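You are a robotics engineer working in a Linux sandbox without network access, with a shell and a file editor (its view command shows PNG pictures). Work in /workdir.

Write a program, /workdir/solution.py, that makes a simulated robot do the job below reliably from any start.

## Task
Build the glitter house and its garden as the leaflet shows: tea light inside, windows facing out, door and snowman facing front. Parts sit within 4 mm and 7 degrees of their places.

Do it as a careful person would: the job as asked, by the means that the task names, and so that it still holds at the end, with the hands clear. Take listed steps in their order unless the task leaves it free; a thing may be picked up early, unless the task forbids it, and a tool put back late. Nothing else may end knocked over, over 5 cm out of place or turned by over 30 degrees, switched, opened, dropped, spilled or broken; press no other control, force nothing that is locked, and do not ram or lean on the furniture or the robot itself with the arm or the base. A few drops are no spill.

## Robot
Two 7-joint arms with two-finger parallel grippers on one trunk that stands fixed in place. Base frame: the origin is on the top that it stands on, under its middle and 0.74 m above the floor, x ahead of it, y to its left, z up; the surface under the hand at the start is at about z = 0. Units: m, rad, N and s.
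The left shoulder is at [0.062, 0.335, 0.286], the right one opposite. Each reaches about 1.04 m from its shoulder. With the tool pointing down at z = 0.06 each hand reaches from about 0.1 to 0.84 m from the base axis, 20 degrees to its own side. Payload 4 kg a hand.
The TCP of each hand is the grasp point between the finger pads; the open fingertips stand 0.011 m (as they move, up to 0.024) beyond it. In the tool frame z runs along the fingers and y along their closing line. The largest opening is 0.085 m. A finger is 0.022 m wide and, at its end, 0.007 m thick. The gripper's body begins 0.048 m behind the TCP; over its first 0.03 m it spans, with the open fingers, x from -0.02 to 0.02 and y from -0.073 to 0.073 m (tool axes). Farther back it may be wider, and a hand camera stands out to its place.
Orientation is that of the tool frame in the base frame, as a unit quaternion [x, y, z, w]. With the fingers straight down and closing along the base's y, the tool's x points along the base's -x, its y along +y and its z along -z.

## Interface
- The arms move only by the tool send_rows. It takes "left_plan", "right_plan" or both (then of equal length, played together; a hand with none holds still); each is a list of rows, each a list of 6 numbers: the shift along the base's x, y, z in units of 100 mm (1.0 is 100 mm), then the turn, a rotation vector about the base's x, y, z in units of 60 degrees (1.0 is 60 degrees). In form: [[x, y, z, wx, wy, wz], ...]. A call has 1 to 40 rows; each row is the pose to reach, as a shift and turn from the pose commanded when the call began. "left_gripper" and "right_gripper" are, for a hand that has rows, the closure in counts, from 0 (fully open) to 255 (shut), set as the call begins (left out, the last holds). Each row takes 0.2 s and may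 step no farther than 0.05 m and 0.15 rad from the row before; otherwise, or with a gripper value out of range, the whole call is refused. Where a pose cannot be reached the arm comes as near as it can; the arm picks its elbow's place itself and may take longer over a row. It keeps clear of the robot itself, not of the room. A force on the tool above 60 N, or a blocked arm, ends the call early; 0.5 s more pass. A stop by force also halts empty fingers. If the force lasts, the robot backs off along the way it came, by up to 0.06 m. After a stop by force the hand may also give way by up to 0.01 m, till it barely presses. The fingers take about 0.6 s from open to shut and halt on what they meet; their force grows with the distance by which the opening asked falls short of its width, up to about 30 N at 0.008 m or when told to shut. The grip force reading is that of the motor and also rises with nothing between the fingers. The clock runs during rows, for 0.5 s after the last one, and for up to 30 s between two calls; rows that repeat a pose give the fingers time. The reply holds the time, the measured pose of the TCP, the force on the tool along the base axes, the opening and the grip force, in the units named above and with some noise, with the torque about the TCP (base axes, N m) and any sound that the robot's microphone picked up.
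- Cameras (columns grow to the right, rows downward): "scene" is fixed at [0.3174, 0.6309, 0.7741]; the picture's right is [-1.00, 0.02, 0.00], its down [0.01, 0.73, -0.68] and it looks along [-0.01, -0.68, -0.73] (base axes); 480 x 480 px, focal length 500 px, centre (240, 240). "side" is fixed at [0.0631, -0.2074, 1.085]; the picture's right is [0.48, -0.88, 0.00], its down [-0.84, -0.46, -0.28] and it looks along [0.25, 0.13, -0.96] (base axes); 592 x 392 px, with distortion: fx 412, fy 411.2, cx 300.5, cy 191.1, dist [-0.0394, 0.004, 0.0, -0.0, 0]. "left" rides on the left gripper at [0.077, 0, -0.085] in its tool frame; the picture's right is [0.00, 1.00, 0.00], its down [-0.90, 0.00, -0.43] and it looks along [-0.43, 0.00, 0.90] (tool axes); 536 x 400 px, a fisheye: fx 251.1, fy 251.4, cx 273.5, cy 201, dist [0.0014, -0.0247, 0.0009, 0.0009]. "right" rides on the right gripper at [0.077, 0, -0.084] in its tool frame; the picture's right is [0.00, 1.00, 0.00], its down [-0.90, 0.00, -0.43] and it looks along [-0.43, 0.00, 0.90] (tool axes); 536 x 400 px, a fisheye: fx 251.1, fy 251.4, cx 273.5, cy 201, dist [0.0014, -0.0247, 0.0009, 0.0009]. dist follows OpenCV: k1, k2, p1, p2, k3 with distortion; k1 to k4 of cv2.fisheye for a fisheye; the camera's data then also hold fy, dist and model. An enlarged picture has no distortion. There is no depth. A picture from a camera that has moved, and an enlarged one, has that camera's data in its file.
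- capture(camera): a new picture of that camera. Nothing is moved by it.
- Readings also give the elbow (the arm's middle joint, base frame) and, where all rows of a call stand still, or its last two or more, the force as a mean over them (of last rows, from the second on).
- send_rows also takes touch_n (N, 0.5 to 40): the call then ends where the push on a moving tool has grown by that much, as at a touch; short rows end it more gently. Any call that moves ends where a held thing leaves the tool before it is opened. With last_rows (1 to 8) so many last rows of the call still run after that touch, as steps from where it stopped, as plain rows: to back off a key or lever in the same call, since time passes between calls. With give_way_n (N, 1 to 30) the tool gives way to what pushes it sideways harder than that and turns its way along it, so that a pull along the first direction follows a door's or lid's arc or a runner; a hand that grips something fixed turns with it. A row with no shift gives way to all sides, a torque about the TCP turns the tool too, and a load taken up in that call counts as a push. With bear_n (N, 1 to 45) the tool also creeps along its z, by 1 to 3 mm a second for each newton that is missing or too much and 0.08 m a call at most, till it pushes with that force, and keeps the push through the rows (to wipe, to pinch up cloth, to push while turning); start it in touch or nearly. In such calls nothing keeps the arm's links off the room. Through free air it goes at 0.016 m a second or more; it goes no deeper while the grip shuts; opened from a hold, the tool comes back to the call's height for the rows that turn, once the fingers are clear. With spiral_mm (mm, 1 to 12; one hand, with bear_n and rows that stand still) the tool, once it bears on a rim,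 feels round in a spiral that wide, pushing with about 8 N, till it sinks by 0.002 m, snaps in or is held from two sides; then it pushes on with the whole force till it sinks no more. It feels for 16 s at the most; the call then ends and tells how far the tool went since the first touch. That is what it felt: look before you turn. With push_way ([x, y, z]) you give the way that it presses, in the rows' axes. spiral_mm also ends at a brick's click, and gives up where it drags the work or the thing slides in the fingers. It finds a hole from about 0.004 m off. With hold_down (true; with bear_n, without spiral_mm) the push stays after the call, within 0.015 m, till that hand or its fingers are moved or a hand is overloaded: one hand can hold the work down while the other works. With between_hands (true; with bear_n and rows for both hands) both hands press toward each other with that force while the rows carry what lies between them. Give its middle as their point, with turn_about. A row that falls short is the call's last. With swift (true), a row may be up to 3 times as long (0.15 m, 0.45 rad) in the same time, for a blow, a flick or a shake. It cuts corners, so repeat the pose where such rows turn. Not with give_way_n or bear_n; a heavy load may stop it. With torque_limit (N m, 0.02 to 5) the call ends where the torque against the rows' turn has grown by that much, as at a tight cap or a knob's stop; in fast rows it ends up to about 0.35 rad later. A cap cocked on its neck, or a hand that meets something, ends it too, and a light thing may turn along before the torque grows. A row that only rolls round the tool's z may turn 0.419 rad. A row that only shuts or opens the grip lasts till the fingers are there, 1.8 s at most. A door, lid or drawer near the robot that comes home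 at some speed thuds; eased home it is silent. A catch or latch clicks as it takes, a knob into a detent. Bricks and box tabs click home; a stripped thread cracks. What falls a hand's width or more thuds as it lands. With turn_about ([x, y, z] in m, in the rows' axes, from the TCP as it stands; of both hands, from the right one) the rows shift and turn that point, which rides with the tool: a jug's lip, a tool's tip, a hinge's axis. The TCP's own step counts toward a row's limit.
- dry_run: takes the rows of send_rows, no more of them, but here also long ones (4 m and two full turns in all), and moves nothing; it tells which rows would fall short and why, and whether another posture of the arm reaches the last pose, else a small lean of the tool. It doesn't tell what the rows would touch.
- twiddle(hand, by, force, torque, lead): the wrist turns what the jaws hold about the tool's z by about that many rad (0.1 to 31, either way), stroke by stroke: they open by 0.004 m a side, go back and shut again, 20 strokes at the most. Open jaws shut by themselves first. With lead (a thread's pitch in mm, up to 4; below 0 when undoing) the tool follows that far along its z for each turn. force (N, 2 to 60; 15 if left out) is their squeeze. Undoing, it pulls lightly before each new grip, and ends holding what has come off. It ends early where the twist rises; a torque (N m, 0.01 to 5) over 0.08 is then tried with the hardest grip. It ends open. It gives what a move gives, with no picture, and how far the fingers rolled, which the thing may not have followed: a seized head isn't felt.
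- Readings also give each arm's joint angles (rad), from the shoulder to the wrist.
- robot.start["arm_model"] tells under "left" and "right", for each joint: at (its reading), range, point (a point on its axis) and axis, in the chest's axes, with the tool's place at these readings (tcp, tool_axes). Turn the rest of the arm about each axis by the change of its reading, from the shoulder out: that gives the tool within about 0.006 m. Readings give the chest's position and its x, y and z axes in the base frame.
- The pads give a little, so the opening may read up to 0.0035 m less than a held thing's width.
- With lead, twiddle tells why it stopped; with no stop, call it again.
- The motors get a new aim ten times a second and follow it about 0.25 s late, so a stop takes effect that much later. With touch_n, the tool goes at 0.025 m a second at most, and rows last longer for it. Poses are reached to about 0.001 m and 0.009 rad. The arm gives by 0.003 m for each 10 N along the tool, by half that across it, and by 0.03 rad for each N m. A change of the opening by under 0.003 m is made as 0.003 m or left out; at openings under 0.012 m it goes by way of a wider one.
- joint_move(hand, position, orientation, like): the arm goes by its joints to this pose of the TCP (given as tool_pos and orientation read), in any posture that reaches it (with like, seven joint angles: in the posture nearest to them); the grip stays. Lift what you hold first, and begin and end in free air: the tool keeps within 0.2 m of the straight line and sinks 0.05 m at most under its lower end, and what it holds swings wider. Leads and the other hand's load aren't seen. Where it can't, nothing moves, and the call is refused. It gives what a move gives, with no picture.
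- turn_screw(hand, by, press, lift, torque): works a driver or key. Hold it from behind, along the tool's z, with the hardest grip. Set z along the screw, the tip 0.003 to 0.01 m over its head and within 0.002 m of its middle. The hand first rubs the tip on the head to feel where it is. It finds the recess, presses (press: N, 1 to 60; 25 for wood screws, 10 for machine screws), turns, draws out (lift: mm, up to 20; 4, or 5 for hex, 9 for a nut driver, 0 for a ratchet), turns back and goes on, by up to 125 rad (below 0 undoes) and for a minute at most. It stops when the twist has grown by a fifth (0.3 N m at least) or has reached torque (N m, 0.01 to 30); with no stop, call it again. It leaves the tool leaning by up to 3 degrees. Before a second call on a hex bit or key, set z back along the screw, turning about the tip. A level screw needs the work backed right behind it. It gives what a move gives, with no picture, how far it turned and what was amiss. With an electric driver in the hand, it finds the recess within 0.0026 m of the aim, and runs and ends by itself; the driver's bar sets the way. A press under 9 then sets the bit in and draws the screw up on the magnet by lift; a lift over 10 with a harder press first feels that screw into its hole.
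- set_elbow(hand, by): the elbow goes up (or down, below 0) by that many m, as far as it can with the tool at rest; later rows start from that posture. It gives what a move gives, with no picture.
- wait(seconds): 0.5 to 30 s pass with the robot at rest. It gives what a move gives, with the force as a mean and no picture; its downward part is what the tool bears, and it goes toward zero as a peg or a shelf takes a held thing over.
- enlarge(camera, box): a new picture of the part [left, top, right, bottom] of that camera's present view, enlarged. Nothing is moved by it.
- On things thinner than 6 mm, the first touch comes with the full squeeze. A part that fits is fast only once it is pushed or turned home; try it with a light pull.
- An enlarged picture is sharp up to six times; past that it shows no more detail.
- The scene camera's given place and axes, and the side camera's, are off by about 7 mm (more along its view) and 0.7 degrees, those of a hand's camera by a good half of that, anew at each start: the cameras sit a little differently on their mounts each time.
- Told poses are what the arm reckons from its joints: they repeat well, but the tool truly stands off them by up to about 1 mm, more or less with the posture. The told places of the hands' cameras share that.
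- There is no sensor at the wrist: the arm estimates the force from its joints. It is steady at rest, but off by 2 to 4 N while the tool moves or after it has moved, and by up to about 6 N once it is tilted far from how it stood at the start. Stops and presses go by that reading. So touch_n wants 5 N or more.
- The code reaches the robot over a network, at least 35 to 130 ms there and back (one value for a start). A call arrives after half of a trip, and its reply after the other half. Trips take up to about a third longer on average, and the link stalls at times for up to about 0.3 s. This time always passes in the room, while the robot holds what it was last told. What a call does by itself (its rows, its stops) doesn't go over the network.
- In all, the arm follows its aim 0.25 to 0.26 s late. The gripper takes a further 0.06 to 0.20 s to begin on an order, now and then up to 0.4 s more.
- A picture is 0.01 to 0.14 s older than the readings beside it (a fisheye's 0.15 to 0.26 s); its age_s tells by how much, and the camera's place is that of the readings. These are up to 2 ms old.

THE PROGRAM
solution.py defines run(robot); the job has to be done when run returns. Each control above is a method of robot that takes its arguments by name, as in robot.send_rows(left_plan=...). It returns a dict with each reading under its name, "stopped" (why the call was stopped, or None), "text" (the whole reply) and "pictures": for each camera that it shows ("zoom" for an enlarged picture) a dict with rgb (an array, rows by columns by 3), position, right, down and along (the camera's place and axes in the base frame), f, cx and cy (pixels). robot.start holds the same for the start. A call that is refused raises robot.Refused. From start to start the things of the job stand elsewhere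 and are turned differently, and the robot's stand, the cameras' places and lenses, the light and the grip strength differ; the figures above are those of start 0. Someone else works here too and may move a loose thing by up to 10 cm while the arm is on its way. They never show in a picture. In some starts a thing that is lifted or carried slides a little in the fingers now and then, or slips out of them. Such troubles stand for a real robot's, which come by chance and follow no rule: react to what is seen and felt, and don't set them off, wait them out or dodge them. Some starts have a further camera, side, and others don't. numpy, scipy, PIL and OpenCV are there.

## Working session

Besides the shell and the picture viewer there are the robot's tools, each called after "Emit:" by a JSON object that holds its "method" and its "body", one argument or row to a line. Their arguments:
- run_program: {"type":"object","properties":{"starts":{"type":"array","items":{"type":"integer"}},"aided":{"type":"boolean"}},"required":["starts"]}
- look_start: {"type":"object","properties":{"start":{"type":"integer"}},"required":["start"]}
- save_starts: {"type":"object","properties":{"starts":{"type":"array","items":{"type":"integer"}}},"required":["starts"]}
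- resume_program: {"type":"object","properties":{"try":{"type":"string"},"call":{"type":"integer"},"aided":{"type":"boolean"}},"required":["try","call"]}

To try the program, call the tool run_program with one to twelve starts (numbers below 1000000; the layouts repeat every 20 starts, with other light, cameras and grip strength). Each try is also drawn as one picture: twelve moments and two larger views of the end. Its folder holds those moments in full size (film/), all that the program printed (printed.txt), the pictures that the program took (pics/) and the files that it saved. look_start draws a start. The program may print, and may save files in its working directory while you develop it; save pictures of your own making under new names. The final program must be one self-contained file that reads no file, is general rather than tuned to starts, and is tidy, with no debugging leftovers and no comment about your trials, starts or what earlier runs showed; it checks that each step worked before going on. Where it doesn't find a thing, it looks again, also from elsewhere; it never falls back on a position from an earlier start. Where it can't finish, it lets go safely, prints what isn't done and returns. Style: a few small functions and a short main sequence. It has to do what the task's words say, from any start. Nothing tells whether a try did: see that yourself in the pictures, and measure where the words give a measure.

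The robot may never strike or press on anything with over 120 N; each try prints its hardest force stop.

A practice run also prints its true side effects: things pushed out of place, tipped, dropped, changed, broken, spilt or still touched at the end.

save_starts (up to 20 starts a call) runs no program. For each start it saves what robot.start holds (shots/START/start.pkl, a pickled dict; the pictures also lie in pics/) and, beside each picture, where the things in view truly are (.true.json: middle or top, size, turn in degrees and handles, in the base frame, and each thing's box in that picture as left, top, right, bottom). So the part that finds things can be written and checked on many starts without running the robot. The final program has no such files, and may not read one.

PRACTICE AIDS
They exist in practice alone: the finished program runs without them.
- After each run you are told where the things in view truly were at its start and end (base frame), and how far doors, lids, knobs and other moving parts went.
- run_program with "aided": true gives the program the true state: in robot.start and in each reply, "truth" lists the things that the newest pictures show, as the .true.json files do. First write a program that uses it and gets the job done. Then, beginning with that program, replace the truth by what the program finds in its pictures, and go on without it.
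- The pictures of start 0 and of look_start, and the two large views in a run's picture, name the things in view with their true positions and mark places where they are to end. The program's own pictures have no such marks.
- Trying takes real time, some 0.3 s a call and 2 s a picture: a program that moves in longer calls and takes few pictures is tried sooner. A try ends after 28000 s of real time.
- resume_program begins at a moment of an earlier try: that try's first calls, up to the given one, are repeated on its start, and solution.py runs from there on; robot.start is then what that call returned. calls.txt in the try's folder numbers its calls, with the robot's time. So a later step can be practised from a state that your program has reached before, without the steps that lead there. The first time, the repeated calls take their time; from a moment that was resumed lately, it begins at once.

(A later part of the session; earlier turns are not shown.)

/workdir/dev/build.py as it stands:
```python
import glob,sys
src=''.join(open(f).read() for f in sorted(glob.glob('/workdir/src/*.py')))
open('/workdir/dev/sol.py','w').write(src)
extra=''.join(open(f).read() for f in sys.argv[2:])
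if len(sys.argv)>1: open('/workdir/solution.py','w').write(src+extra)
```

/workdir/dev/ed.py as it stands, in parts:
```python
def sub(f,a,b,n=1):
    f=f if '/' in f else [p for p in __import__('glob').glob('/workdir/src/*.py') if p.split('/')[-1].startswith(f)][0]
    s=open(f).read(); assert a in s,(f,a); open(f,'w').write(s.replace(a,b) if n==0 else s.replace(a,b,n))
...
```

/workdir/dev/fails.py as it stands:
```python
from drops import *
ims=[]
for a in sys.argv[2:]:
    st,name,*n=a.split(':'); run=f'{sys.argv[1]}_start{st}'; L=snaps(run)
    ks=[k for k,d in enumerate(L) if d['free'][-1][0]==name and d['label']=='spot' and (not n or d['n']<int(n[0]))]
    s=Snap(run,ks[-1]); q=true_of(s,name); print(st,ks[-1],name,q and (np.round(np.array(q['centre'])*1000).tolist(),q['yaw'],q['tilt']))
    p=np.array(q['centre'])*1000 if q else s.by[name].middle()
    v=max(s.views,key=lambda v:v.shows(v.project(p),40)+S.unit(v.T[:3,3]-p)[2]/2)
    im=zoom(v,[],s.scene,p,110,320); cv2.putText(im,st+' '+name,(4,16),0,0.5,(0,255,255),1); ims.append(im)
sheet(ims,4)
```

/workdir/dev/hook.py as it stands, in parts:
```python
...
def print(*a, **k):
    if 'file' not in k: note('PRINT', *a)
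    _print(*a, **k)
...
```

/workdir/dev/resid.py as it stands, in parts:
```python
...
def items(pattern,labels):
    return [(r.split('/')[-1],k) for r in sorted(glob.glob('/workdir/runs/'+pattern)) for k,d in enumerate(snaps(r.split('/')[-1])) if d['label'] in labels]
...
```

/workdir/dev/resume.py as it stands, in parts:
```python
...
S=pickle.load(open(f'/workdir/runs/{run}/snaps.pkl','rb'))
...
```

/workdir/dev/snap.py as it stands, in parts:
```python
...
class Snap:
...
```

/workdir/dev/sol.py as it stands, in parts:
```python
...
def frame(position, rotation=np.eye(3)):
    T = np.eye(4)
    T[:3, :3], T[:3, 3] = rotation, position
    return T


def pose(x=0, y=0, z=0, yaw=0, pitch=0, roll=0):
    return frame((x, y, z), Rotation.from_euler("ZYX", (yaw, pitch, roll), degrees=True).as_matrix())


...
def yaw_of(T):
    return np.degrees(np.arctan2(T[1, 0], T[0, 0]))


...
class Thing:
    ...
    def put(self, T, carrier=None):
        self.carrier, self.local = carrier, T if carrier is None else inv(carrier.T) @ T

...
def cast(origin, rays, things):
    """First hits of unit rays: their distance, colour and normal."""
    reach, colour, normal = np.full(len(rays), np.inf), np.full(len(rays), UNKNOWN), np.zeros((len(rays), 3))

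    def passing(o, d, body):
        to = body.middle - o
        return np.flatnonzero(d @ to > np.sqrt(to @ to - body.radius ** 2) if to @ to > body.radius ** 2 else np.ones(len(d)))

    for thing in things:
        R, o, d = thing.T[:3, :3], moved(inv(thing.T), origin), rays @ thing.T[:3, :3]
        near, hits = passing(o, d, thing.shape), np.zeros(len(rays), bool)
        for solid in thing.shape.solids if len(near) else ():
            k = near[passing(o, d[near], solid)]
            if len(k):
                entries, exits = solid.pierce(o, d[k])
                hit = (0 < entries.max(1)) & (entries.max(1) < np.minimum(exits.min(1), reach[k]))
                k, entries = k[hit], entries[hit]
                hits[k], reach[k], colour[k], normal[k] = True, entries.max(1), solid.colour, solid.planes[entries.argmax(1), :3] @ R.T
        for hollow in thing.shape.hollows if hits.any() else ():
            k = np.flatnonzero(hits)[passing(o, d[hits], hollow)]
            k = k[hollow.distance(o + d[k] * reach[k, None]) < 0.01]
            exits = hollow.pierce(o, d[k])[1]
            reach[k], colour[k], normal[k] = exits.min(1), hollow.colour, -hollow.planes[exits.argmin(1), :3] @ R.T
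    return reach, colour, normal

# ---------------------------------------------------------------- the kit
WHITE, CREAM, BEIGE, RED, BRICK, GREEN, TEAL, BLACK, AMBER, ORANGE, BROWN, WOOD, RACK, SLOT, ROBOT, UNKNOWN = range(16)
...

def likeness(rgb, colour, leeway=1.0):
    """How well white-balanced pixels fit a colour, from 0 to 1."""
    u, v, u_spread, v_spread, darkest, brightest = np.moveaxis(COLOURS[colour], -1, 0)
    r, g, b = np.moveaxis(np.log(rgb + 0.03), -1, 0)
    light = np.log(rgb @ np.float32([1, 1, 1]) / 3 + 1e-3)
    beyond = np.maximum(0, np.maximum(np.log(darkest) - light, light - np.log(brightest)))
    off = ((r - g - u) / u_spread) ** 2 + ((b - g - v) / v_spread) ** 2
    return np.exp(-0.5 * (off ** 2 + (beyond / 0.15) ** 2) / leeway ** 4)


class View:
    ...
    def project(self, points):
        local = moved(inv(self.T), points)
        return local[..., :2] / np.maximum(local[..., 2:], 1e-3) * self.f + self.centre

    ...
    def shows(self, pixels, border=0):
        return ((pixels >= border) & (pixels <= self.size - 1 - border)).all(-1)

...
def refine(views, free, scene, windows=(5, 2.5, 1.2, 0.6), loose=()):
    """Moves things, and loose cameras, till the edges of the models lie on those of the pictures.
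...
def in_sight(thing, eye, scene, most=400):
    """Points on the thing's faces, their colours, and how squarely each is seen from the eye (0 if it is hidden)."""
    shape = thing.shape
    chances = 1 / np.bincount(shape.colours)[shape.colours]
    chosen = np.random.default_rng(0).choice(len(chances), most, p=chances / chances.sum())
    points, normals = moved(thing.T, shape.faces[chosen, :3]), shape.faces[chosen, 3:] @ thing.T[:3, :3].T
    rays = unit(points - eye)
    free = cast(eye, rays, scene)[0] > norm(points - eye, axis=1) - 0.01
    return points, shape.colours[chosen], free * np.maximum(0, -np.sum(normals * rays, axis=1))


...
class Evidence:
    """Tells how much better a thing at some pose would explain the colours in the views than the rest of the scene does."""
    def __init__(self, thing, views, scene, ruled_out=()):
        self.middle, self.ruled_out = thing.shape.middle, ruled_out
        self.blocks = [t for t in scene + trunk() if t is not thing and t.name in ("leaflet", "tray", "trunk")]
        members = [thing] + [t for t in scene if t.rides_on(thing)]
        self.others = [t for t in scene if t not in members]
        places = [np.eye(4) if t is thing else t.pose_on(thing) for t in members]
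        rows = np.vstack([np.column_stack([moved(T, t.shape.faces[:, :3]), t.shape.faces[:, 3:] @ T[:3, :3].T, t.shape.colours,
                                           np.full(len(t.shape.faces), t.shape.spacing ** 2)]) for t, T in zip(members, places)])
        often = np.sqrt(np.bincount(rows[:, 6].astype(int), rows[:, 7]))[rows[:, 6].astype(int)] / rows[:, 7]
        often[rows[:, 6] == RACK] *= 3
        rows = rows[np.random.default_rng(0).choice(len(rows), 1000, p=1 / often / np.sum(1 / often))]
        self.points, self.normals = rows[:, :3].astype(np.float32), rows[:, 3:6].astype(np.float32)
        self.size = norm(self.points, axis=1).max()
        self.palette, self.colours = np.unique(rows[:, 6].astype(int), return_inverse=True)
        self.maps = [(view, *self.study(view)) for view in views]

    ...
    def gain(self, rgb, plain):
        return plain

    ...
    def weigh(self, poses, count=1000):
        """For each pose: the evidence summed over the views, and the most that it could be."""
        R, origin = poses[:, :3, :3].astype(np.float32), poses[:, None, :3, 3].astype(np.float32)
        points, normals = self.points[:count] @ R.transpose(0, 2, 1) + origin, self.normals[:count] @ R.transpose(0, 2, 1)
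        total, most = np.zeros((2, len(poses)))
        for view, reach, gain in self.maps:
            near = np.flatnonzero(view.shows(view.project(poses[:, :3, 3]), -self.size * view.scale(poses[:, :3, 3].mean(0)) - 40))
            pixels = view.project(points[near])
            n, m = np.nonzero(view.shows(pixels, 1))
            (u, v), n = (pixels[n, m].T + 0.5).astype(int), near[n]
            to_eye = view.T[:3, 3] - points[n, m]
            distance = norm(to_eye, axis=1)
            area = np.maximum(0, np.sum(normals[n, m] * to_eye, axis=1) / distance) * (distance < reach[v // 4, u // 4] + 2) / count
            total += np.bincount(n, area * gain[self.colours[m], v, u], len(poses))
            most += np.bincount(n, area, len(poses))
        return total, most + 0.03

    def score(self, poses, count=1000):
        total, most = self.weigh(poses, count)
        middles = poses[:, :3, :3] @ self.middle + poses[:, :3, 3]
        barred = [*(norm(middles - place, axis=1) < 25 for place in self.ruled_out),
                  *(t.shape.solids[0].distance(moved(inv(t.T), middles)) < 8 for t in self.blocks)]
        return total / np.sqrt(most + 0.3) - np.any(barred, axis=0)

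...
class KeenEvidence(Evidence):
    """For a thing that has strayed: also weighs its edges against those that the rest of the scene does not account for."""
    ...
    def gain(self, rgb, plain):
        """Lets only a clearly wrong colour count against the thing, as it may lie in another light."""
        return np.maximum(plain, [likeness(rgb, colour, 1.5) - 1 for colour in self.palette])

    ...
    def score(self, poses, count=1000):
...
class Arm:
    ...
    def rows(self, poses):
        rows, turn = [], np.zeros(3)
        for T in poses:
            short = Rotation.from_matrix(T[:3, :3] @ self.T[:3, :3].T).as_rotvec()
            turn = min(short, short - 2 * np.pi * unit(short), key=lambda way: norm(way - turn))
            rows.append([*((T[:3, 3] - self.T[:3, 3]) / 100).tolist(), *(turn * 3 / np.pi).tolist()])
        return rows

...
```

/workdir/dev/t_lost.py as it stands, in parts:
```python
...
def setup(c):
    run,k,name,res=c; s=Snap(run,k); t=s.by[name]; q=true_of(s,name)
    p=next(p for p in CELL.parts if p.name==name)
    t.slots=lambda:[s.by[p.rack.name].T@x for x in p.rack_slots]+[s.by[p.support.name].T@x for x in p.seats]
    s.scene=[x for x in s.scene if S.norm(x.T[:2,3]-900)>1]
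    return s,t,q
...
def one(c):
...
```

```bash
cd /workdir; cat dev/hook.py dev/hook_drop.py; cat dev/dstat.py; cat dev/lg.sh
```

```text
# ---- development hook: logs only
import pickle, sys, time, traceback
LOG, SNAPS, STATE = open('log.txt', 'w'), [], {'t': 0, 'n': 0, 'truth': {}, 'cell': None}
NAMES = {'tea light': 'battery tea light', 'roof': 'house roof', 'base': 'snowy base', 'left wall': 'side wall', 'right wall': 'side wall', 'left fence': 'picket fence', 'right fence': 'picket fence'}
def note(*a): print(f"{STATE['n']:4d} {STATE['t']:6.1f}", *a, file=LOG, flush=True)
def v6(T): return np.round(np.r_[T[:3, 3], Rotation.from_matrix(T[:3, :3]).as_rotvec(degrees=True)], 1).tolist()
def true_off(t):
    name = NAMES.get(t.name, t.name.replace('left ', '').replace('right ', ''))
    c = [q for q in STATE['truth'] if q['name'] == name]
    if not c: return ''
    m = moved(t.T, t.shape.middle * ((0, 0, 1) if 'head' in name else 1)); q = min(c, key=lambda q: norm(np.array(q['centre']) * 1000 - m))
    return f"true{np.round(np.array(q['centre']) * 1000 - m, 1).tolist()} y{q['yaw']}/{np.degrees(np.arctan2(t.T[1, 0], t.T[0, 0])):.0f} t{q['tilt']}/{angle(t.T[:3, 2], UP):.1f}"
_call = Arm.call
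def call(self, control, **k):
    try: r = _call(self, control, **k)
    except Trouble as e: note('REFUSED', str(e)[:200]); raise
    STATE['n'] += 1; STATE['t'] = r.get('t', STATE['t'])
    if control == 'enlarge': STATE['truth'] = r.get('truth', {})
    if control == 'dry_run' and 'fall short' in r['text']: note('  dry:', r['text'][:170])
    if control in ('send_rows', 'joint_move'):
        s = self.side; snd = [l for l in r['text'].split('\n') if 'sound' in l or 'hear' in l]
        rows = k.get(s + '_plan')
        if rows:
            w = np.array(rows[-1]); G = frame(self.T[:3, 3] + w[:3] * 100, Rotation.from_rotvec(w[3:] * np.pi / 3).as_matrix() @ self.T[:3, :3])
            A = frame(np.array(r[s + '_tool_pos']) * 1000, Rotation.from_quat(r[s + '_orientation']).as_matrix())
            if not r['stopped'] and (norm((G - A)[:3, 3]) > 3 or turn_between(G, A) > 2): note('  SHORT', np.round((A - G)[:3, 3], 1), round(turn_between(G, A), 1), np.round(np.degrees(r[s + '_joint angles'])), len(rows))
        if r['stopped'] or snd or 'touch_n' in k or sys._getframe(2).f_code.co_name == 'holds' or control == 'joint_move':
            note(' ', control, s, 'gap', round(r[s + '_finger_gap'] * 1000, 1), r[s + '_gripper_force'], 'F', r[s + '_force'], 'z', round(r[s + '_tool_pos'][2] * 1000, 1), r['stopped'] or '', snd or '')
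    return r
Arm.call = call
def snap(label, views, free, scene, windows, loose):
    things = list(scene) + [t for t, _ in free if t not in scene]
    vs = [dict(jpg=cv2.imencode('.jpg', v.raw, [1, 96, cv2.IMWRITE_JPEG_SAMPLING_FACTOR, cv2.IMWRITE_JPEG_SAMPLING_FACTOR_444])[1], told=v.told, local=v.local, mount=v.mount, f=v.f, centre=v.centre, side=v.arm.side, white=v.arm.white, state=getattr(v, 'state', None)) for v in views]
    SNAPS.append(dict(truth=STATE['truth'], label=label, n=STATE['n'], views=vs, things=[(t.name, t.T, t.carrier.name if isinstance(t.carrier, Thing) else None) for t in things],
                      free=[(t.name, s) for t, s in free], windows=windows, loose=[([views.index(v) for v in g], s) for g, s in loose]))
_view = Cell.view
def view(self, *a):
    v = _view(self, *a); v.state = [(b.T, b.gap, b.elbow) for b in self.arms]; STATE['cell'] = self; return v
Cell.view = view
_refine = refine
def refine(views, free, scene, windows=(5, 2.5, 1.2, 0.6), loose=()):
    fr = sys._getframe(1)
    while fr.f_code.co_name in ('fit', 'track'): fr = fr.f_back
    label = fr.f_code.co_name.replace('fit_closely', 'examine'); before = [t.T for t, _ in free]; cams = [g[0].T for g, _ in loose]
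    if label == 'has_slid': return _refine(views, free, scene, windows, loose)
    new = not (SNAPS and STATE.get('last') is views[-1])
    if new and (len(views) < 5 or label == 'calibrate'): snap(label, views, free, scene, windows, loose)
    STATE['last'] = views[-1]
    out = _refine(views, free, scene, windows, loose)
    p = free[-1][0]; rel = ''
    if label == 'measure':
        plan = fr.f_locals['plan']; w = v6(inv(plan.support.T @ plan.seat) @ p.T); rel = f' seat{w[:5] if p.round else w}'
    if label == 'locate_camera': note('camera', v6(inv(views[0].told) @ views[0].local), round(out[0], 2))
    elif label != 'examine': note(f'#{len(SNAPS) - 1}', label + '!WIDE' * (windows[0] == 15), ' | '.join(f"{t.name} {s:.2f}" + (f" d{v6(inv(b) @ t.T)} {true_off(t)}" if t is p else f" {true_off(t).split(' y')[0]}") for (t, _), b, s in zip(free, before, out)) + rel)
    else: STATE.setdefault('edges', []).append(round(float(out[-1]), 2))
    return out
def logged(cls, name, text):
    old = getattr(cls, name)
    def new(self, *a, **k):
        try: r = old(self, *a, **k)
        except Trouble as e: note(name, 'RAISED', type(e).__name__, getattr(e.args[0], 'name', e.args[0])); raise
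        note(name, text(self, r, *a)); return r
    setattr(cls, name, new)
_spot = Cell.spot
def spot(self, thing, views, *a):
    if STATE.get('spotted') is not views[-1] and self.parts[0] in self.scene and len(views) < 5: snap('spot', views, [(thing, thing.freedom)], self.scene, (5, 2, 1), [])
    STATE['spotted'] = views[-1]
    return _spot(self, thing, views, *a)
Cell.spot = spot
logged(Cell, 'spot', lambda s, r, t, *a: f'#{len(SNAPS) - 1} {t.name} {r:.2f} {v6(t.T)}')
logged(Cell, 'fit_closely', lambda s, r, t, v, kind: f"#{len(SNAPS) - 1} examine {t.name} {max(STATE.pop('edges'))} {len(v)}v {r} col {colour_fit(t, v, s.scene):.2f} {v6(t.T)} {true_off(t)}")
def plan_text(t, p):
    if not p: return f'{t.name} NONE'
    rest = p.giver.seat if p.giver else t.T
    return (f"HANDOVER [{plan_text(t, p.giver)}] " if p.giver else '') + f"{t.name} {p.arm.side} on {p.support.name} lean {angle((rest @ p.grip.T)[:3, 2], -UP):.0f}/{angle((p.support.T @ p.seat @ p.grip.T)[:3, 2], -UP):.0f} grip {np.round(moved(p.grip.T, UP * (fingertip(p.grip.width) - 11))).tolist()}"
logged(Planner, 'choose', lambda s, p: plan_text(s.part, p))
_slid = has_slid
def has_slid(part, freedom, start, *a):
    r = _slid(part, freedom, start, *a)
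    if r: note('SLID', part.name, v6(inv(start) @ part.T))
    return r
logged(Builder, 'inspect', lambda s, r: r)
logged(Builder, 'lower', lambda s, r, t, p, h, g: f'{h}->{g[-1][2, 3]}')
logged(Builder, 'pick', lambda s, r, t, p: t.name)
logged(Builder, 'place', lambda s, r, t, p: t.name)
logged(Builder, 'install', lambda s, r, t: f'{t.name} DONE')
_print = print
def print(*a, **k):
    if 'file' not in k: note('PRINT', *a)
    _print(*a, **k)
logged(Cell, 'find_again', lambda s, r, t: t.name)
_run = run
def run(robot):
    t0 = time.time()
    try: _run(robot)
    except Exception: note(traceback.format_exc()); print(traceback.format_exc()[-400:])
    finally:
        pickle.dump(SNAPS, open('snaps.pkl', 'wb')); note('END real', round(time.time() - t0), 'cpu', round(time.process_time()))


# ---- development hook: lets some parts go while they are carried, to test the recovery
import zlib
DROP = {'armed': None, 'done': set(), 'rng': None}
_go = Arm.go
def go(self, poses, gap=None):
    if DROP['armed'] and DROP['armed'][0] is self and len(poses) > 3:
        DROP['armed'][1] -= 1
        if DROP['armed'][1] < 0:
            DROP['armed'] = None; k = int(min(len(poses) - 1, 3 + DROP['rng'].geometric(1 / 7)))
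            _go(self, poses[:k]); self.fingers(self.width + 9); self.follow([self.T] * 3, max(0, self.width - 6)); note('DROPPED', v6(self.T)[:3])
            raise Trouble('the held thing left the tool')
    _go(self, poses, gap)
Arm.go = go
_place = Builder.place
def place(self, part, plan):
    if DROP['rng'] is None: DROP['rng'] = np.random.default_rng(zlib.crc32(self.arms[0].lens['rgb'].tobytes()))
    if part.name not in DROP['done'] and plan.support is part.support:
        DROP['done'].add(part.name)
        if DROP['rng'].random() < 0.55 and not (part.name == 'tea light' and plan.arm.side == 'left'): DROP['armed'] = [plan.arm, 0 if DROP['rng'].random() < 0.93 else 1]
    try: _place(self, part, plan)
    finally: DROP['armed'] = None
Builder.place = place
def build(self):
    for _ in range(40):
        part = next((p for p in self.parts if p.carrier is not p.support), None)
        if not part: return
        try: self.install(part)
        except Stuck as e:
            print('GAVE UP', part.name, ':', e); self.lost = None
            for arm in self.arms:
                try: self.put_away(arm)
                except Trouble: pass
            self.parts = [p for p in self.parts if p is not part and p.support is not part and not (p.name == 'roof' and part.name in ('back wall', 'door wall'))]
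Builder.build = build
FUTILE = Counter()
def limited(cls, name, word):
    old = getattr(cls, name)
    def new(self, thing, *a):
        try: return old(self, thing, *a)
        except Trouble as e:
            FUTILE[thing.name] += word in str(e)
            if FUTILE[thing.name] > 2: raise Stuck(str(e))
            raise
    setattr(cls, name, new)
limited(Cell, 'find_again', 'nowhere'); limited(Builder, 'move', 'no way to handle')
_print = lambda *a, **k: 'GAVE' in str(a[0]) and sys.stdout.write(' '.join(map(str, a)) + '\n') if 'file' not in k else (k['file'].write(' '.join(map(str, a)) + '\n'), k['file'].flush())
import glob,re,sys,collections
C=collections.Counter(); F=collections.Counter()
for f in sorted(glob.glob(f'/workdir/runs/{sys.argv[1]}*/log.txt')):
    L=open(f).read().split('\n')
    for i,l in enumerate(L):
        m=re.search(r'PRINT ([a-z ]+): .*left the tool',l)
        if not m or 'DROPPED' not in ''.join(L[i-4:i]): continue
        n=m.group(1); out=[]; k=n.replace('left ','').replace('right ',''); C[k]+=1
        for q in L[i+1:]:
            if 'fit_closely' in q and n in q and '2v True' in q: out.append('t'+q.split('/')[-1][-5:].split('.')[0])
            if 'nowhere' in q and 'PRINT' in q: out.append('?')
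            if 'choose' in q and n in q: out.append('H' if 'HANDOVER' in q else 'NONE' if 'NONE' in q else re.search(r' on (\w+)',q).group(1))
            g=re.search(r'gap ([\d.]+)',q)
            if g and out and out[-1] in('H','wall','base','table','tree'): out.append('g'+g.group(1))
            if 'PRINT' in q and 'left the tool' in q: out.append('drop')
            if f'install {n} DONE' in q: out.append('DONE'); break
            if 'GAVE UP' in q or 'Stopped' in q: out.append('FAIL'); F[k]+=1; break
        if 'FAIL' in out or len(out)>7 or 'back' in n: print(f.split('/')[-2][9:],l.split()[0],n,' '.join(out)[:150])
print({k:f'{F[k]}/{C[k]}' for k in C},sum(F.values()),sum(C.values()))
# dev/lg.sh RUN from-pattern count : compact log excerpt
grep -m1 -A${3:-20} -- "$2" runs/$1/log.txt | sed -e 's/, /,/g' -e 's/-0\.0\b/0/g' -e 's/\b0\.0\b/0/g' -e 's/send_rows //' -e 's/measure //' -e 's/  */ /g' -e 's/; the commanded pose.*//' -e 's/stopped in row/row/' | cut -c1-${4:-230}
```

```bash
cd /workdir/dev; cat drops.py t_lost.py; python3 fails.py 039 "208:left fence" "212:right fence" "215:left fence" "207:right fence" "200:door wall" "203:back wall" "219:right wall" "205:back wall" "208:back wall" "219:back wall" "207:right teal tree half"
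```

```text
# the cases in which a part was looked for again: run, snap of the first search, part, outcome
import re,glob,pickle,numpy as np
from snap import *
NAMES={'tea light':'battery tea light','roof':'house roof','base':'snowy base','left wall':'side wall','right wall':'side wall','left fence':'picket fence','right fence':'picket fence'}
def cases(pattern=__import__('os').environ.get('RUNS','027_*')):
    out=[]
    for d in sorted(glob.glob('/workdir/runs/'+pattern)):
        run=d.split('/')[-1]; L=open(d+'/log.txt').read().split('\n')
        for i,l in enumerate(L):
            m=re.search(r'PRINT ([a-z ]+): .*left the tool',l)
            if not m: continue
            name=m.group(1); rest=L[i+1:]
            j=next((j for j,q in enumerate(rest) if f'install {name} DONE' in q or 'GAVE UP' in q or 'Stopped' in q),len(rest)-1)
            k=next((int(re.search(r'#(\d+)',q).group(1)) for q in rest[:j] if re.search(r'spot #\d+ '+name,q)),None)
            if k is not None: out.append((run,k,name,'ok' if 'DONE' in rest[j] else 'GRIP' if 'no way' in rest[j] else 'SEE'))
    return out
def true_of(s,name):
    n=NAMES.get(name,name.replace('left ','').replace('right ','')); c=[q for q in s.d['truth'] if q['name']==n]
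    twin=[t for m,t in s.by.items() if m!=name and NAMES.get(m,m.replace('left ','').replace('right ',''))==n]
    c=[q for q in c if not twin or S.norm(np.array(q['centre'])*1000-twin[0].middle())>6]
    return c[0] if c else None
if __name__=='__main__':
    C=cases(); ims=[]; import collections; print(collections.Counter(c[3] for c in C))
    for run,k,name,res in C:
        if res!=sys.argv[1]: continue
        s=Snap(run,k); q=true_of(s,name)
        print(run[9:],k,name,q and (np.round(np.array(q['centre'])*1000).tolist(),q['yaw'],q['tilt']),'from',s.by[name].middle().round())
        p=np.array(q['centre'])*1000 if q else s.by[name].middle()
        ims.append(zoom(s.views[-1],[],s.scene,p,85,300))
    sheet(ims,5)
from drops import *
import time,os
from multiprocessing import Pool
def setup(c):
    run,k,name,res=c; s=Snap(run,k); t=s.by[name]; q=true_of(s,name)
    p=next(p for p in CELL.parts if p.name==name)
    t.slots=lambda:[s.by[p.rack.name].T@x for x in p.rack_slots]+[s.by[p.support.name].T@x for x in p.seats]
    s.scene=[x for x in s.scene if S.norm(x.T[:2,3]-900)>1]
    return s,t,q
def off(t,T,q):
    mid=t.shape.middle*((0,0,1) if 'head' in t.name else 1)
    return S.norm(S.moved(T,mid)-np.array(q['centre'])*1000),abs(S.angle(T[:3,2],S.UP)-q['tilt'])
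def one(c):
    s,t,q=setup(c); t0=time.time()
    if not q: return None
    near=t.middle()[:2]-140,t.middle()[:2]+140
    ev=(S.Evidence if 'OLD' in os.environ else S.KeenEvidence)(t,s.views,s.scene)
    P=S.search(t,ev,*near); e=[off(t,T,q) for T in P]; good=[i for i,(d,a) in enumerate(e) if d<8 and a<15]
    sc=ev.score(np.array(P)); txt=''
    if good[:1]!=[0]:
        c0=np.array(q['centre'][:2])*1000; Q=S.search(t,ev,c0-4,c0+4); txt=f" | near truth {ev.score(Q[:1])[0]:.2f} col {S.Evidence.score(ev,Q[:1])[0]:.2f} off {off(t,Q[0],q)[0]:.0f}/{off(t,Q[0],q)[1]:.0f} bestcol {S.Evidence.score(ev,P[:1])[0]:.2f}"
    return (good[0] if good else -1),f"{c[0][9:]} {c[1]} {c[2]} {c[3]} t{q['tilt']} rank {good[:1]} best {sc[0]:.2f} off {e[0][0]:.0f}/{e[0][1]:.0f} good {sc[good[0]] if good else 0:.2f} t{time.time()-t0:.0f}"+txt
if __name__=='__main__':
    with Pool(2) as P: out=[r for r in P.map(one,cases(),1) if r]
    print(len(out),'first',sum(r==0 for r,_ in out),'among',sum(r>=0 for r,_ in out))
    if 'OLD' not in os.environ: print(*[t for r,t in out if r],sep='\n')
208 196 left fence ([283.0, 323.0, 20.0], -93.0, 90)
212 186 right fence ([271.0, 155.0, 21.0], -107.0, 85)
215 192 left fence ([340.0, 378.0, 20.0], -83.0, 90)
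207 267 right fence ([267.0, 9.0, 23.0], -97.0, 90)
200 39 door wall ([299.0, -191.0, 13.0], -60.0, 102)
203 44 back wall ([237.0, 475.0, 8.0], 52.0, 96)
219 91 right wall ([283.0, 98.0, 23.0], -67.0, 90)
205 58 back wall ([545.0, 392.0, 2.0], -13.0, 90)
208 42 back wall ([552.0, 263.0, 2.0], 18.0, 90)
219 46 back wall ([491.0, 324.0, 2.0], 6.0, 90)
207 150 right teal tree half ([332.0, -83.0, 103.0], 0.0, 11)
```

View /workdir/pics/t.png

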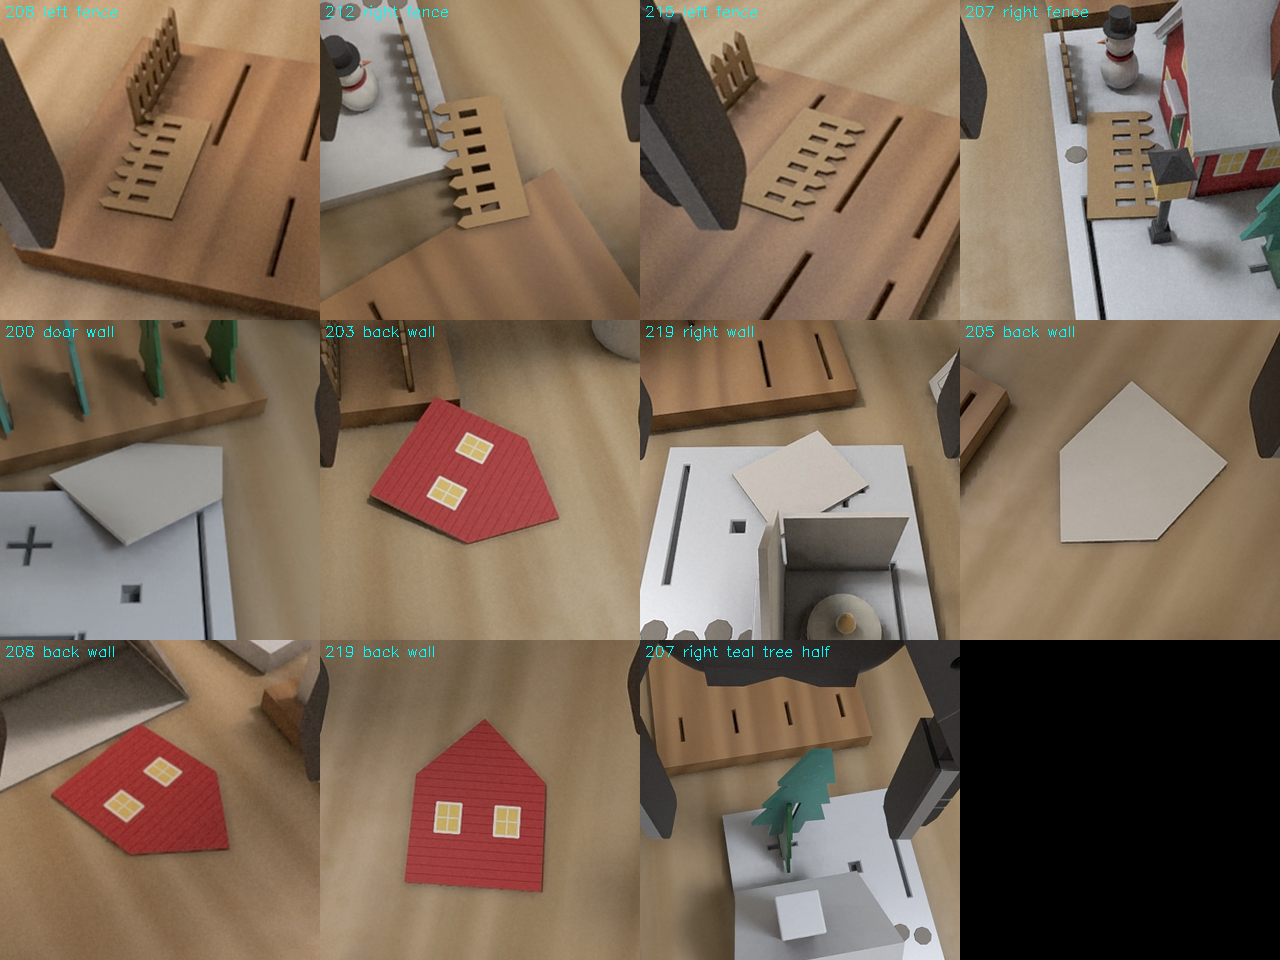

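```bash
cd /workdir/dev; cat > _t.py <<'E'
from t_lost import *
for c in [('039_start208',196,'left fence','SEE'),('039_start212',186,'right fence','SEE'),('039_start215',192,'left fence','SEE'),('039_start207',267,'right fence','SEE')]:
    s,t,q=setup(c); c0=np.array(q['centre'])*1000
    best=[]
    for roll in (q['tilt'],-q['tilt']):
      for dy in (0,180):
        t.put(S.pose(*c0,q['yaw']+dy,roll=roll)@S.frame(-t.shape.middle)); sh=S.refine(s.views,[(t,t.freedom)],s.scene,(5,3,2,1),[([v],S.WOBBLE) for v in s.views]); best.append((sh[0],t.T))
    sh,t.T=max(best,key=lambda b:b[0]); print(c[:3],'share',round(sh,2))
    for v in s.views:
        p,col,w=S.in_sight(t,v.T[:3,3],s.scene+v.robot_parts); px=np.round(v.project(p[w>0.3])).astype(int); px=px[v.shows(px)]
        if not len(px): continue
        rgb=v.rgb(0.7)[px[:,1],px[:,0]]; l=np.log(rgb+0.03)
        print('   u %.2f v %.2f bright %.2f like %.2f'%(np.median(l[:,0]-l[:,1]),np.median(l[:,2]-l[:,1]),np.median(rgb.mean(1)),np.median(S.likeness(rgb,S.BROWN))),v.arm.white)
    ev=S.KeenEvidence(t,s.views,s.scene); print('   true score',ev.score(t.T[None]).round(2),S.Evidence.score(ev,t.T[None]).round(2))
    print(one(c))
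E
OMP_NUM_THREADS=2 python3 _t.py; cd ..; bash dev/lg.sh 039_start208 "spot #196" 14 170;  bash dev/lg.sh 039_start212 "spot #186" 8 170
```

```text
('039_start208', 196, 'left fence') share 0.8
   u 0.24 v -0.39 bright 0.51 like 0.43 [174. 162. 157.]
   u 0.25 v -0.43 bright 0.42 like 0.76 [174. 162. 157.]
   true score [0.27] [-0.08]
(9, '208 196 left fence SEE t90 rank [9] best 0.31 off 91/15 good 0.19 t26 | near truth 0.24 col -0.08 off 2/0 bestcol -0.08')
('039_start212', 186, 'right fence') share 0.75
   u 0.24 v -0.38 bright 0.62 like 0.17 [173. 169. 164.]
   u 0.25 v -0.41 bright 0.60 like 0.30 [166. 159. 157.]
   true score [0.15] [-0.19]
(1, '212 186 right fence SEE t85 rank [1] best 0.22 off 176/26 good 0.22 t26 | near truth 0.25 col -0.20 off 2/1 bestcol 0.05')
('039_start215', 192, 'left fence') share 0.54
   u 0.23 v -0.35 bright 0.67 like 0.05 [154. 154. 158.]
   u 0.23 v -0.36 bright 0.74 like 0.01 [154. 154. 158.]
   true score [0.19] [-0.25]
(27, '215 192 left fence SEE t90 rank [27] best 0.29 off 147/80 good 0.13 t27 | near truth 0.19 col -0.25 off 2/1 bestcol 0.04')
('039_start207', 267, 'right fence') share 0.83
   u 0.25 v -0.38 bright 0.53 like 0.48 [171. 175. 181.]
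   u 0.24 v -0.36 bright 0.57 like 0.24 [171. 175. 181.]
   true score [0.37] [-0.01]
(0, '207 267 right fence SEE t90 rank [0] best 0.42 off 2/3 good 0.42 t18')
1284 3173.0 spot #196 left fence -0.47 [435.9,102.1,4.6,0.1,16.4,-80.9]
1288 3195.5 fit_closely #197 examine left fence 0.57 1v False col 0.00 [455.5,112.0,35.2,37.7,-88.2,104.4] true[-171.6,234.5,-19.5] y-93.0/166 t90/79.5
1292 3208.4 fit_closely #198 examine left fence 0.47 2v False col 0.19 [457.3,73.0,36.5,-75.1,-51.1,-39.6] true[-170.5,226.4,-17.1] y-93.0/7 t90/88.4
1292 3208.4 spot #198 left fence -0.49 [380.1,209.3,47.3,40.0,-39.8,80.4]
1295 3230.8 fit_closely #199 examine left fence 0.89 1v False col 0.00 [358.7,180.5,59.6,-5.5,114.1,11.9] true[-97.0,138.0,-30.0] y-93.0/176 t90/113.9
1298 3242.1 fit_closely #200 examine left fence 0.26 2v False col 0.35 [368.7,192.8,-19.0,-10.1,66.4,-155.3] true[-90.1,147.0,22.6] y-93.0/-167 t90/46.5
1298 3242.1 spot #200 left fence -0.16 [419.6,212.8,10.2,10.4,3.3,98.9]
1301 3267.3 fit_closely #201 examine left fence 0.61 1v False col 0.65 [396.3,216.7,46.4,-96.2,96.8,-39.9] true[-131.4,104.5,-10.9] y-93.0/-88 t90/130.5
1304 3278.8 fit_closely #202 examine left fence 0.46 2v False col 0.74 [412.8,223.4,2.0,-5.7,0.2,175.4] true[-128.3,99.5,-5.9] y-93.0/176 t90/3.7
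1348 3343.6 spot #202 left fence 0.03 [90.6,-402.9,45.8,103.6,-12.3,79.3]
1351 3378.4 fit_closely #203 examine left fence 0.42 1v False col 0.74 [95.9,-415.8,2.1,1.5,-1.8,82.7] true[187.2,739.7,-6.0] y-93.0/83 t90/2.1
1354 3393.2 fit_closely #204 examine left fence 0.3 2v False col 0.60 [117.2,-398.8,36.9,-103.5,-62.4,103.0] true[188.7,727.9,-14.1] y-93.0/99 t90/96.9
1354 3393.2 spot #204 left fence -0.12 [67.8,-391.5,35.5,0,75.7,-55.1]
1357 3430.6 fit_closely #205 examine left fence 0.58 1v False col 0.00 [106.5,-417.0,35.1,34.1,-89.9,-40.5] true[200.2,737.6,-13.6] y-93.0/-99 t90/93.5
1360 3442.1 fit_closely #206 examine left fence 0.43 2v False col 0.60 [102.0,-385.8,38.5,-99.7,-93.5,65.3] true[200.7,713.2,-5.9] y-93.0/94 t90/122.0
1243 2837.1 spot #186 right fence -0.07 [381.4,138.8,24.2,66.8,15.1,145.6]
1246 2851.8 fit_closely #187 examine right fence 0.69 1v False col 0.00 [417.2,147.0,69.5,-145.3,-13.5,46.8] true[-132.2,-1.0,-31.4] y-107.0/20 t85/135.7
1250 2865.8 fit_closely #188 examine right fence 0.5 2v False col 0.48 [397.3,171.3,48.7,117.1,-24.4,-25.5] true[-114.9,1.5,-16.5] y-107.0/-28 t85/117.9
1250 2865.8 spot #188 right fence -0.26 [248.8,160.6,24.5,-62.7,86.3,-78.1]
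1253 2890.2 fit_closely #189 examine right fence 0.92 1v True col 0.45 [250.0,161.5,20.7,-57.0,78.2,-83.9] true[-1.7,0.6,-1.5] y-107.0/-107 t85/85.6
1256 2902.3 fit_closely #190 examine right fence 0.59 2v False col 0.45 [253.1,173.5,18.9,-57.9,77.9,-84.1] true[-4.9,-11.6,0.3] y-107.0/-107 t85/85.7
1256 2902.3 spot #190 right fence 0.17 [163.5,264.1,34.9,-37.8,81.7,91.8]
1259 2933.2 fit_closely #191 examine right fence 0.39 1v False col 0.00 [174.6,327.1,22.1,39.5,114.3,-111.7] true[99.6,-148.5,0.3] y-107.0/170 t85/93.4
1262 2947.0 fit_closely #192 examine right fence 0.23 2v False col 0.70 [189.8,284.7,11.0,-2.0,-17.4,0.7] true[88.4,-130.4,-12.8] y-107.0/1 t85/17.5
```

```bash
cd /workdir/dev; cat ed.py; cat > _e.py <<'E'
from ed import *
sub('a','''    return reach, colour, normal
''','''    return reach, lit(colour, normal[:, 2]), normal
''')
sub('c','''def likeness(''','''def lit(colour, upward):
    """The colours that faces show, by how far they point upward: brown is paler in the light from above."""
    return np.where((colour == BROWN) & (upward > 0.75), WOOD, colour)


def likeness(''')
sub('c','return points, shape.colours[chosen], free','return points, lit(shape.colours[chosen], normals[:, 2]), free')
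sub('c','''        self.palette, self.colours = np.unique(rows[:, 6].astype(int), return_inverse=True)
''','''        self.colours = rows[:, 6].astype(int)
        self.palette = np.union1d(self.colours, lit(self.colours, 1))
''')
sub('c','''            total += np.bincount(n, area * gain[self.colours[m], v, u], len(poses))
''','''            colours = np.searchsorted(self.palette, lit(self.colours[m], normals[n, m, 2]))
            total += np.bincount(n, area * gain[colours, v, u], len(poses))
''')
E
python3 _e.py; python3 build.py; OMP_NUM_THREADS=2 python3 _t.py | grep -v "  u "
```

```text
def sub(f,a,b,n=1):
    f=f if '/' in f else [p for p in __import__('glob').glob('/workdir/src/*.py') if p.split('/')[-1].startswith(f)][0]
    s=open(f).read(); assert a in s,(f,a); open(f,'w').write(s.replace(a,b) if n==0 else s.replace(a,b,n))
def between(f,a,b,new):
    f=f if '/' in f else [p for p in __import__('glob').glob('/workdir/src/*.py') if p.split('/')[-1].startswith(f)][0]
    s=open(f).read(); i=s.index(a); j=s.index(b,i+1) if b else len(s); open(f,'w').write(s[:i]+new+s[j:])
('039_start208', 196, 'left fence') share 0.81
   true score [0.52] [0.17]
(0, '208 196 left fence SEE t90 rank [0] best 0.44 off 2/2 good 0.44 t18')
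('039_start212', 186, 'right fence') share 0.91
   true score [0.58] [0.13]
(0, '212 186 right fence SEE t85 rank [0] best 0.55 off 2/4 good 0.55 t15')
('039_start215', 192, 'left fence') share 0.91
   true score [0.64] [0.22]
(0, '215 192 left fence SEE t90 rank [0] best 0.65 off 2/1 good 0.65 t13')
('039_start207', 267, 'right fence') share 0.96
   true score [0.95] [0.56]
(0, '207 267 right fence SEE t90 rank [0] best 0.99 off 2/2 good 0.99 t16')
```

```bash
cd /workdir; awk '$1>=515 && $1<=720' runs/039_start208/log.txt | grep "right wall" | grep -v "measure\|lower" | sed -e 's/, /,/g' -e 's/  */ /g' | cut -c1-200 | head -40
```

```text
 518 1180.4 PRINT right wall: the held thing left the tool
 525 1194.6 spot #71 right wall 0.35 [425.3,182.0,18.9,91.1,26.6,-12.0]
 528 1209.1 fit_closely #72 examine right wall 0.82 1v True col 0.90 [426.2,181.4,16.2,86.1,28.2,-14.2] true[0.1,1.1,-1.0] y9.0/9 t90/90.3
 531 1219.9 fit_closely #73 examine right wall 0.89 2v True col 0.92 [425.4,181.3,15.2,85.4,28.6,-14.6] true[0.9,1.2,-0.3] y9.0/9 t90/89.7
 531 1219.9 find_again right wall
 546 1258.9 choose right wall left on table lean 0/0 grip [4.0,7.0,36.0]
 549 1293.2 #75 check right wall 0.94 d[-0.2,-0.0,0.3,0.1,0.1,0.4] true[1.0,1.5,-0.5] y9.0/9 t90/89.8
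 553 1299.6 pick right wall
 571 1324.3 place right wall
 576 1335.1 choose right wall left on table lean 20/20 grip [-29.0,9.0,36.0]
 579 1370.7 #80 check right wall 0.54 d[-1.1,0.3,0.1,0.8,1.4,1.4] true[0.8,1.1,-7.6] y8.0/7 t90/95.3
 584 1379.8 pick RAISED Lost right wall
 591 1392.8 spot #81 right wall 0.31 [131.8,-241.5,3.0,8.8,-123.8,-123.0]
 594 1406.3 fit_closely #82 examine right wall 0.87 1v True col 0.86 [133.8,-242.0,0.2,8.8,-123.0,-123.7] true[-0.8,1.3,1.6] y8.0/-172 t90/89.7
 598 1419.1 fit_closely #83 examine right wall 0.75 2v True col 0.62 [131.8,-242.3,1.1,8.4,-123.3,-123.4] true[1.0,1.7,0.9] y8.0/-172 t90/89.9
 598 1419.1 find_again right wall
 601 1431.1 choose right wall left on table lean 0/0 grip [-29.0,11.0,36.0]
 604 1462.6 #84 check right wall 0.83 d[1.0,0.2,0.0,0.5,0.3,-1.9] true[2.1,1.8,0.6] y8.0/-172 t90/90.5
 608 1469.0 pick right wall
 626 1493.3 place right wall
 633 1506.6 choose HANDOVER [right wall right on table lean 2/52 grip [0.0,11.0,14.0]] right wall left on base lean 52/0 grip [0.0,0.0,51.0]
 637 1518.4 #89 check right wall 0.96 d[-1.3,-0.0,1.6,1.7,0.5,-0.0] true[-0.2,0.2,0.3] y-82.0/98 t90/89.9
 641 1524.7 pick right wall
 649 1545.7 #90 check right wall 0.94 d[-0.3,-0.6,0.4,-0.0,-0.0,-0.3] true[-0.5,-1.3,-0.6] y30.0/-150 t128/52.1
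 657 1560.5 pick right wall
 683 1606.9 place right wall
 683 1606.9 install right wall DONE
```

```bash
cd /workdir; cat dev/resume.py; sed -n '118,135p' runs/040_start9/calls.txt | cut -c1-160; tail -8 runs/040_start9/log.txt | cut -c1-220; cd dev; python3 -c "
from snap import *
s=Snap('040_start9',-1); print([(n,t.T[:3,3].round(1).tolist(),round(S.yaw_of(t.T),1)) for n,t in s.by.items() if n in('wall rack','back wall','base','leaflet')])"
```

```text
# resume.py RUN "log pattern" [extra.py]: builds solution.py to go on from the first log line that matches; prints the call number
import sys,pickle,base64,re,subprocess,numpy as np
run,pat=sys.argv[1:3]
n=int(next(l for l in open(f'/workdir/runs/{run}/log.txt') if re.search(pat,l)).split()[0])
S=pickle.load(open(f'/workdir/runs/{run}/snaps.pkl','rb'))
s=next((q for q in S if q['n']>n),S[-1]); st=pickle.load(open('/workdir/shots/0/start.pkl','rb'))
arms={}
for side in ('left','right'):
    v=next(v for q in S if q['label']=='examine' for v in q['views'][-1:] if v['side']==side) if any(q['label']=='examine' and q['views'][-1]['side']==side for q in S) else None
    v=next(v for q in S if q['label'] in('examine','check','measure') for v in q['views'][-1:] if v['side']==side)
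    arms[side]=dict(correction=(np.linalg.inv(v['told'])@v['local']).tolist(),white=v['white'].tolist(),mount=v['mount'].tolist())
state=dict(things=[(a,T.tolist(),c) for a,T,c in s['things']],arms=arms,point={h:np.array(st['arm_model'][h]['point']).tolist() for h in arms},lens={k:float(st['pictures']['left'][k]) for k in('f','cx','cy')})
open('/tmp/res.py','w').write(f'''
SAVED={state!r}
def _init(self, robot, side):
    self.robot, self.side, self.sign = robot, side, 1 if side == "left" else -1
    self.shoulder = np.add([0, 0, 0.286], SAVED["point"][side][1]) * 1000
    self.lens = dict(SAVED["lens"], rgb=np.zeros((400, 536, 3))); self.width = OPEN
    self.home = tool_pose(450, 400 * self.sign, 330, -90 * self.sign, 0)
    for k, v in SAVED["arms"][side].items(): setattr(self, k, np.array(v))
    self.aim = None; self.read(robot.wait(seconds=0.5))
Arm.__init__ = _init
def _survey(self):
    known = {{t.name: t for t in [self.base, *self.racks, *self.parts, Thing("leaflet", leaflet_shape()), Thing("tray", Shape([(UNKNOWN, box((-141, 141), (-123, 123), (0, 70)))], 10)), Thing("room wall", Shape([(CREAM, box((0, 50), (-900, 900), (0, 700)))]))]}}
    for name, T, c in SAVED["things"]: known[name].put(np.array(T)); self.scene.append(known[name])
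    for name, T, c in SAVED["things"]: known[name].put(np.array(T), known.get(c))
    STATE['n'] = {n} + 2
Cell.survey = _survey
''')
subprocess.run(['python3','/workdir/dev/build.py','x','/workdir/dev/hook.py','/tmp/res.py',*sys.argv[3:]]); print('call',n)
118 238.9 s dry_run
119 242.7 s send_rows
120 244.4 s send_rows
121 246.7 s send_rows
122 248.9 s send_rows
123 248.9 s enlarge
124 249.1 s dry_run
125 254.3 s send_rows
126 254.3 s enlarge
127 256.6 s send_rows
128 264.9 s send_rows
129 267.9 s send_rows
130 268.9 s send_rows
131 268.9 s enlarge
 110  228.9   SHORT [-1.4  0.1 -2.7] 0.4 [-14.  20.   3. 125.  -2.  36.  -2.] 8
 111  228.9 TRIAL drag 8 [0.0, 0.0, 25.0] -> [-1.0, 1.0, 2.0] None
 116  238.6   send_rows left gap 68.4 0.0 F [2.0, 0.5, 0.6] z 20.3 stopped in row 1 (left hand): the held thing left the tool; the commanded pose is now the measured one 
 117  238.6 TRIAL drag 8 [25.0, -50.0, -1.0] -> [22.0, -41.0, -1.0] None
 123  248.9 TRIAL drag 8 [2.0, -9.0, -0.0] -> [1.0, -3.0, -1.0] None
 126  254.3 #11 check wall rack 0.00 d[0.0, 0.0, 0.0, 0.0, 0.0, 0.0] 
 131  268.9 TRIAL flip (2.5, 2.5, 94) None tilt 90 [ -2. -59.   2.] rack moved [ 0. -1.  0.]
 131  268.9 END real 357 cpu 99
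[('leaflet', [497.8, -99.0, 0.0], np.float64(-89.8)), ('base', [308.7, -109.5, 0.0], np.float64(-74.0)), ('wall rack', [334.3, 199.6, 0.2], np.float64(-94.3)), ('back wall', [344.8, 326.7, 1.5], np.float64(175.0))]
```

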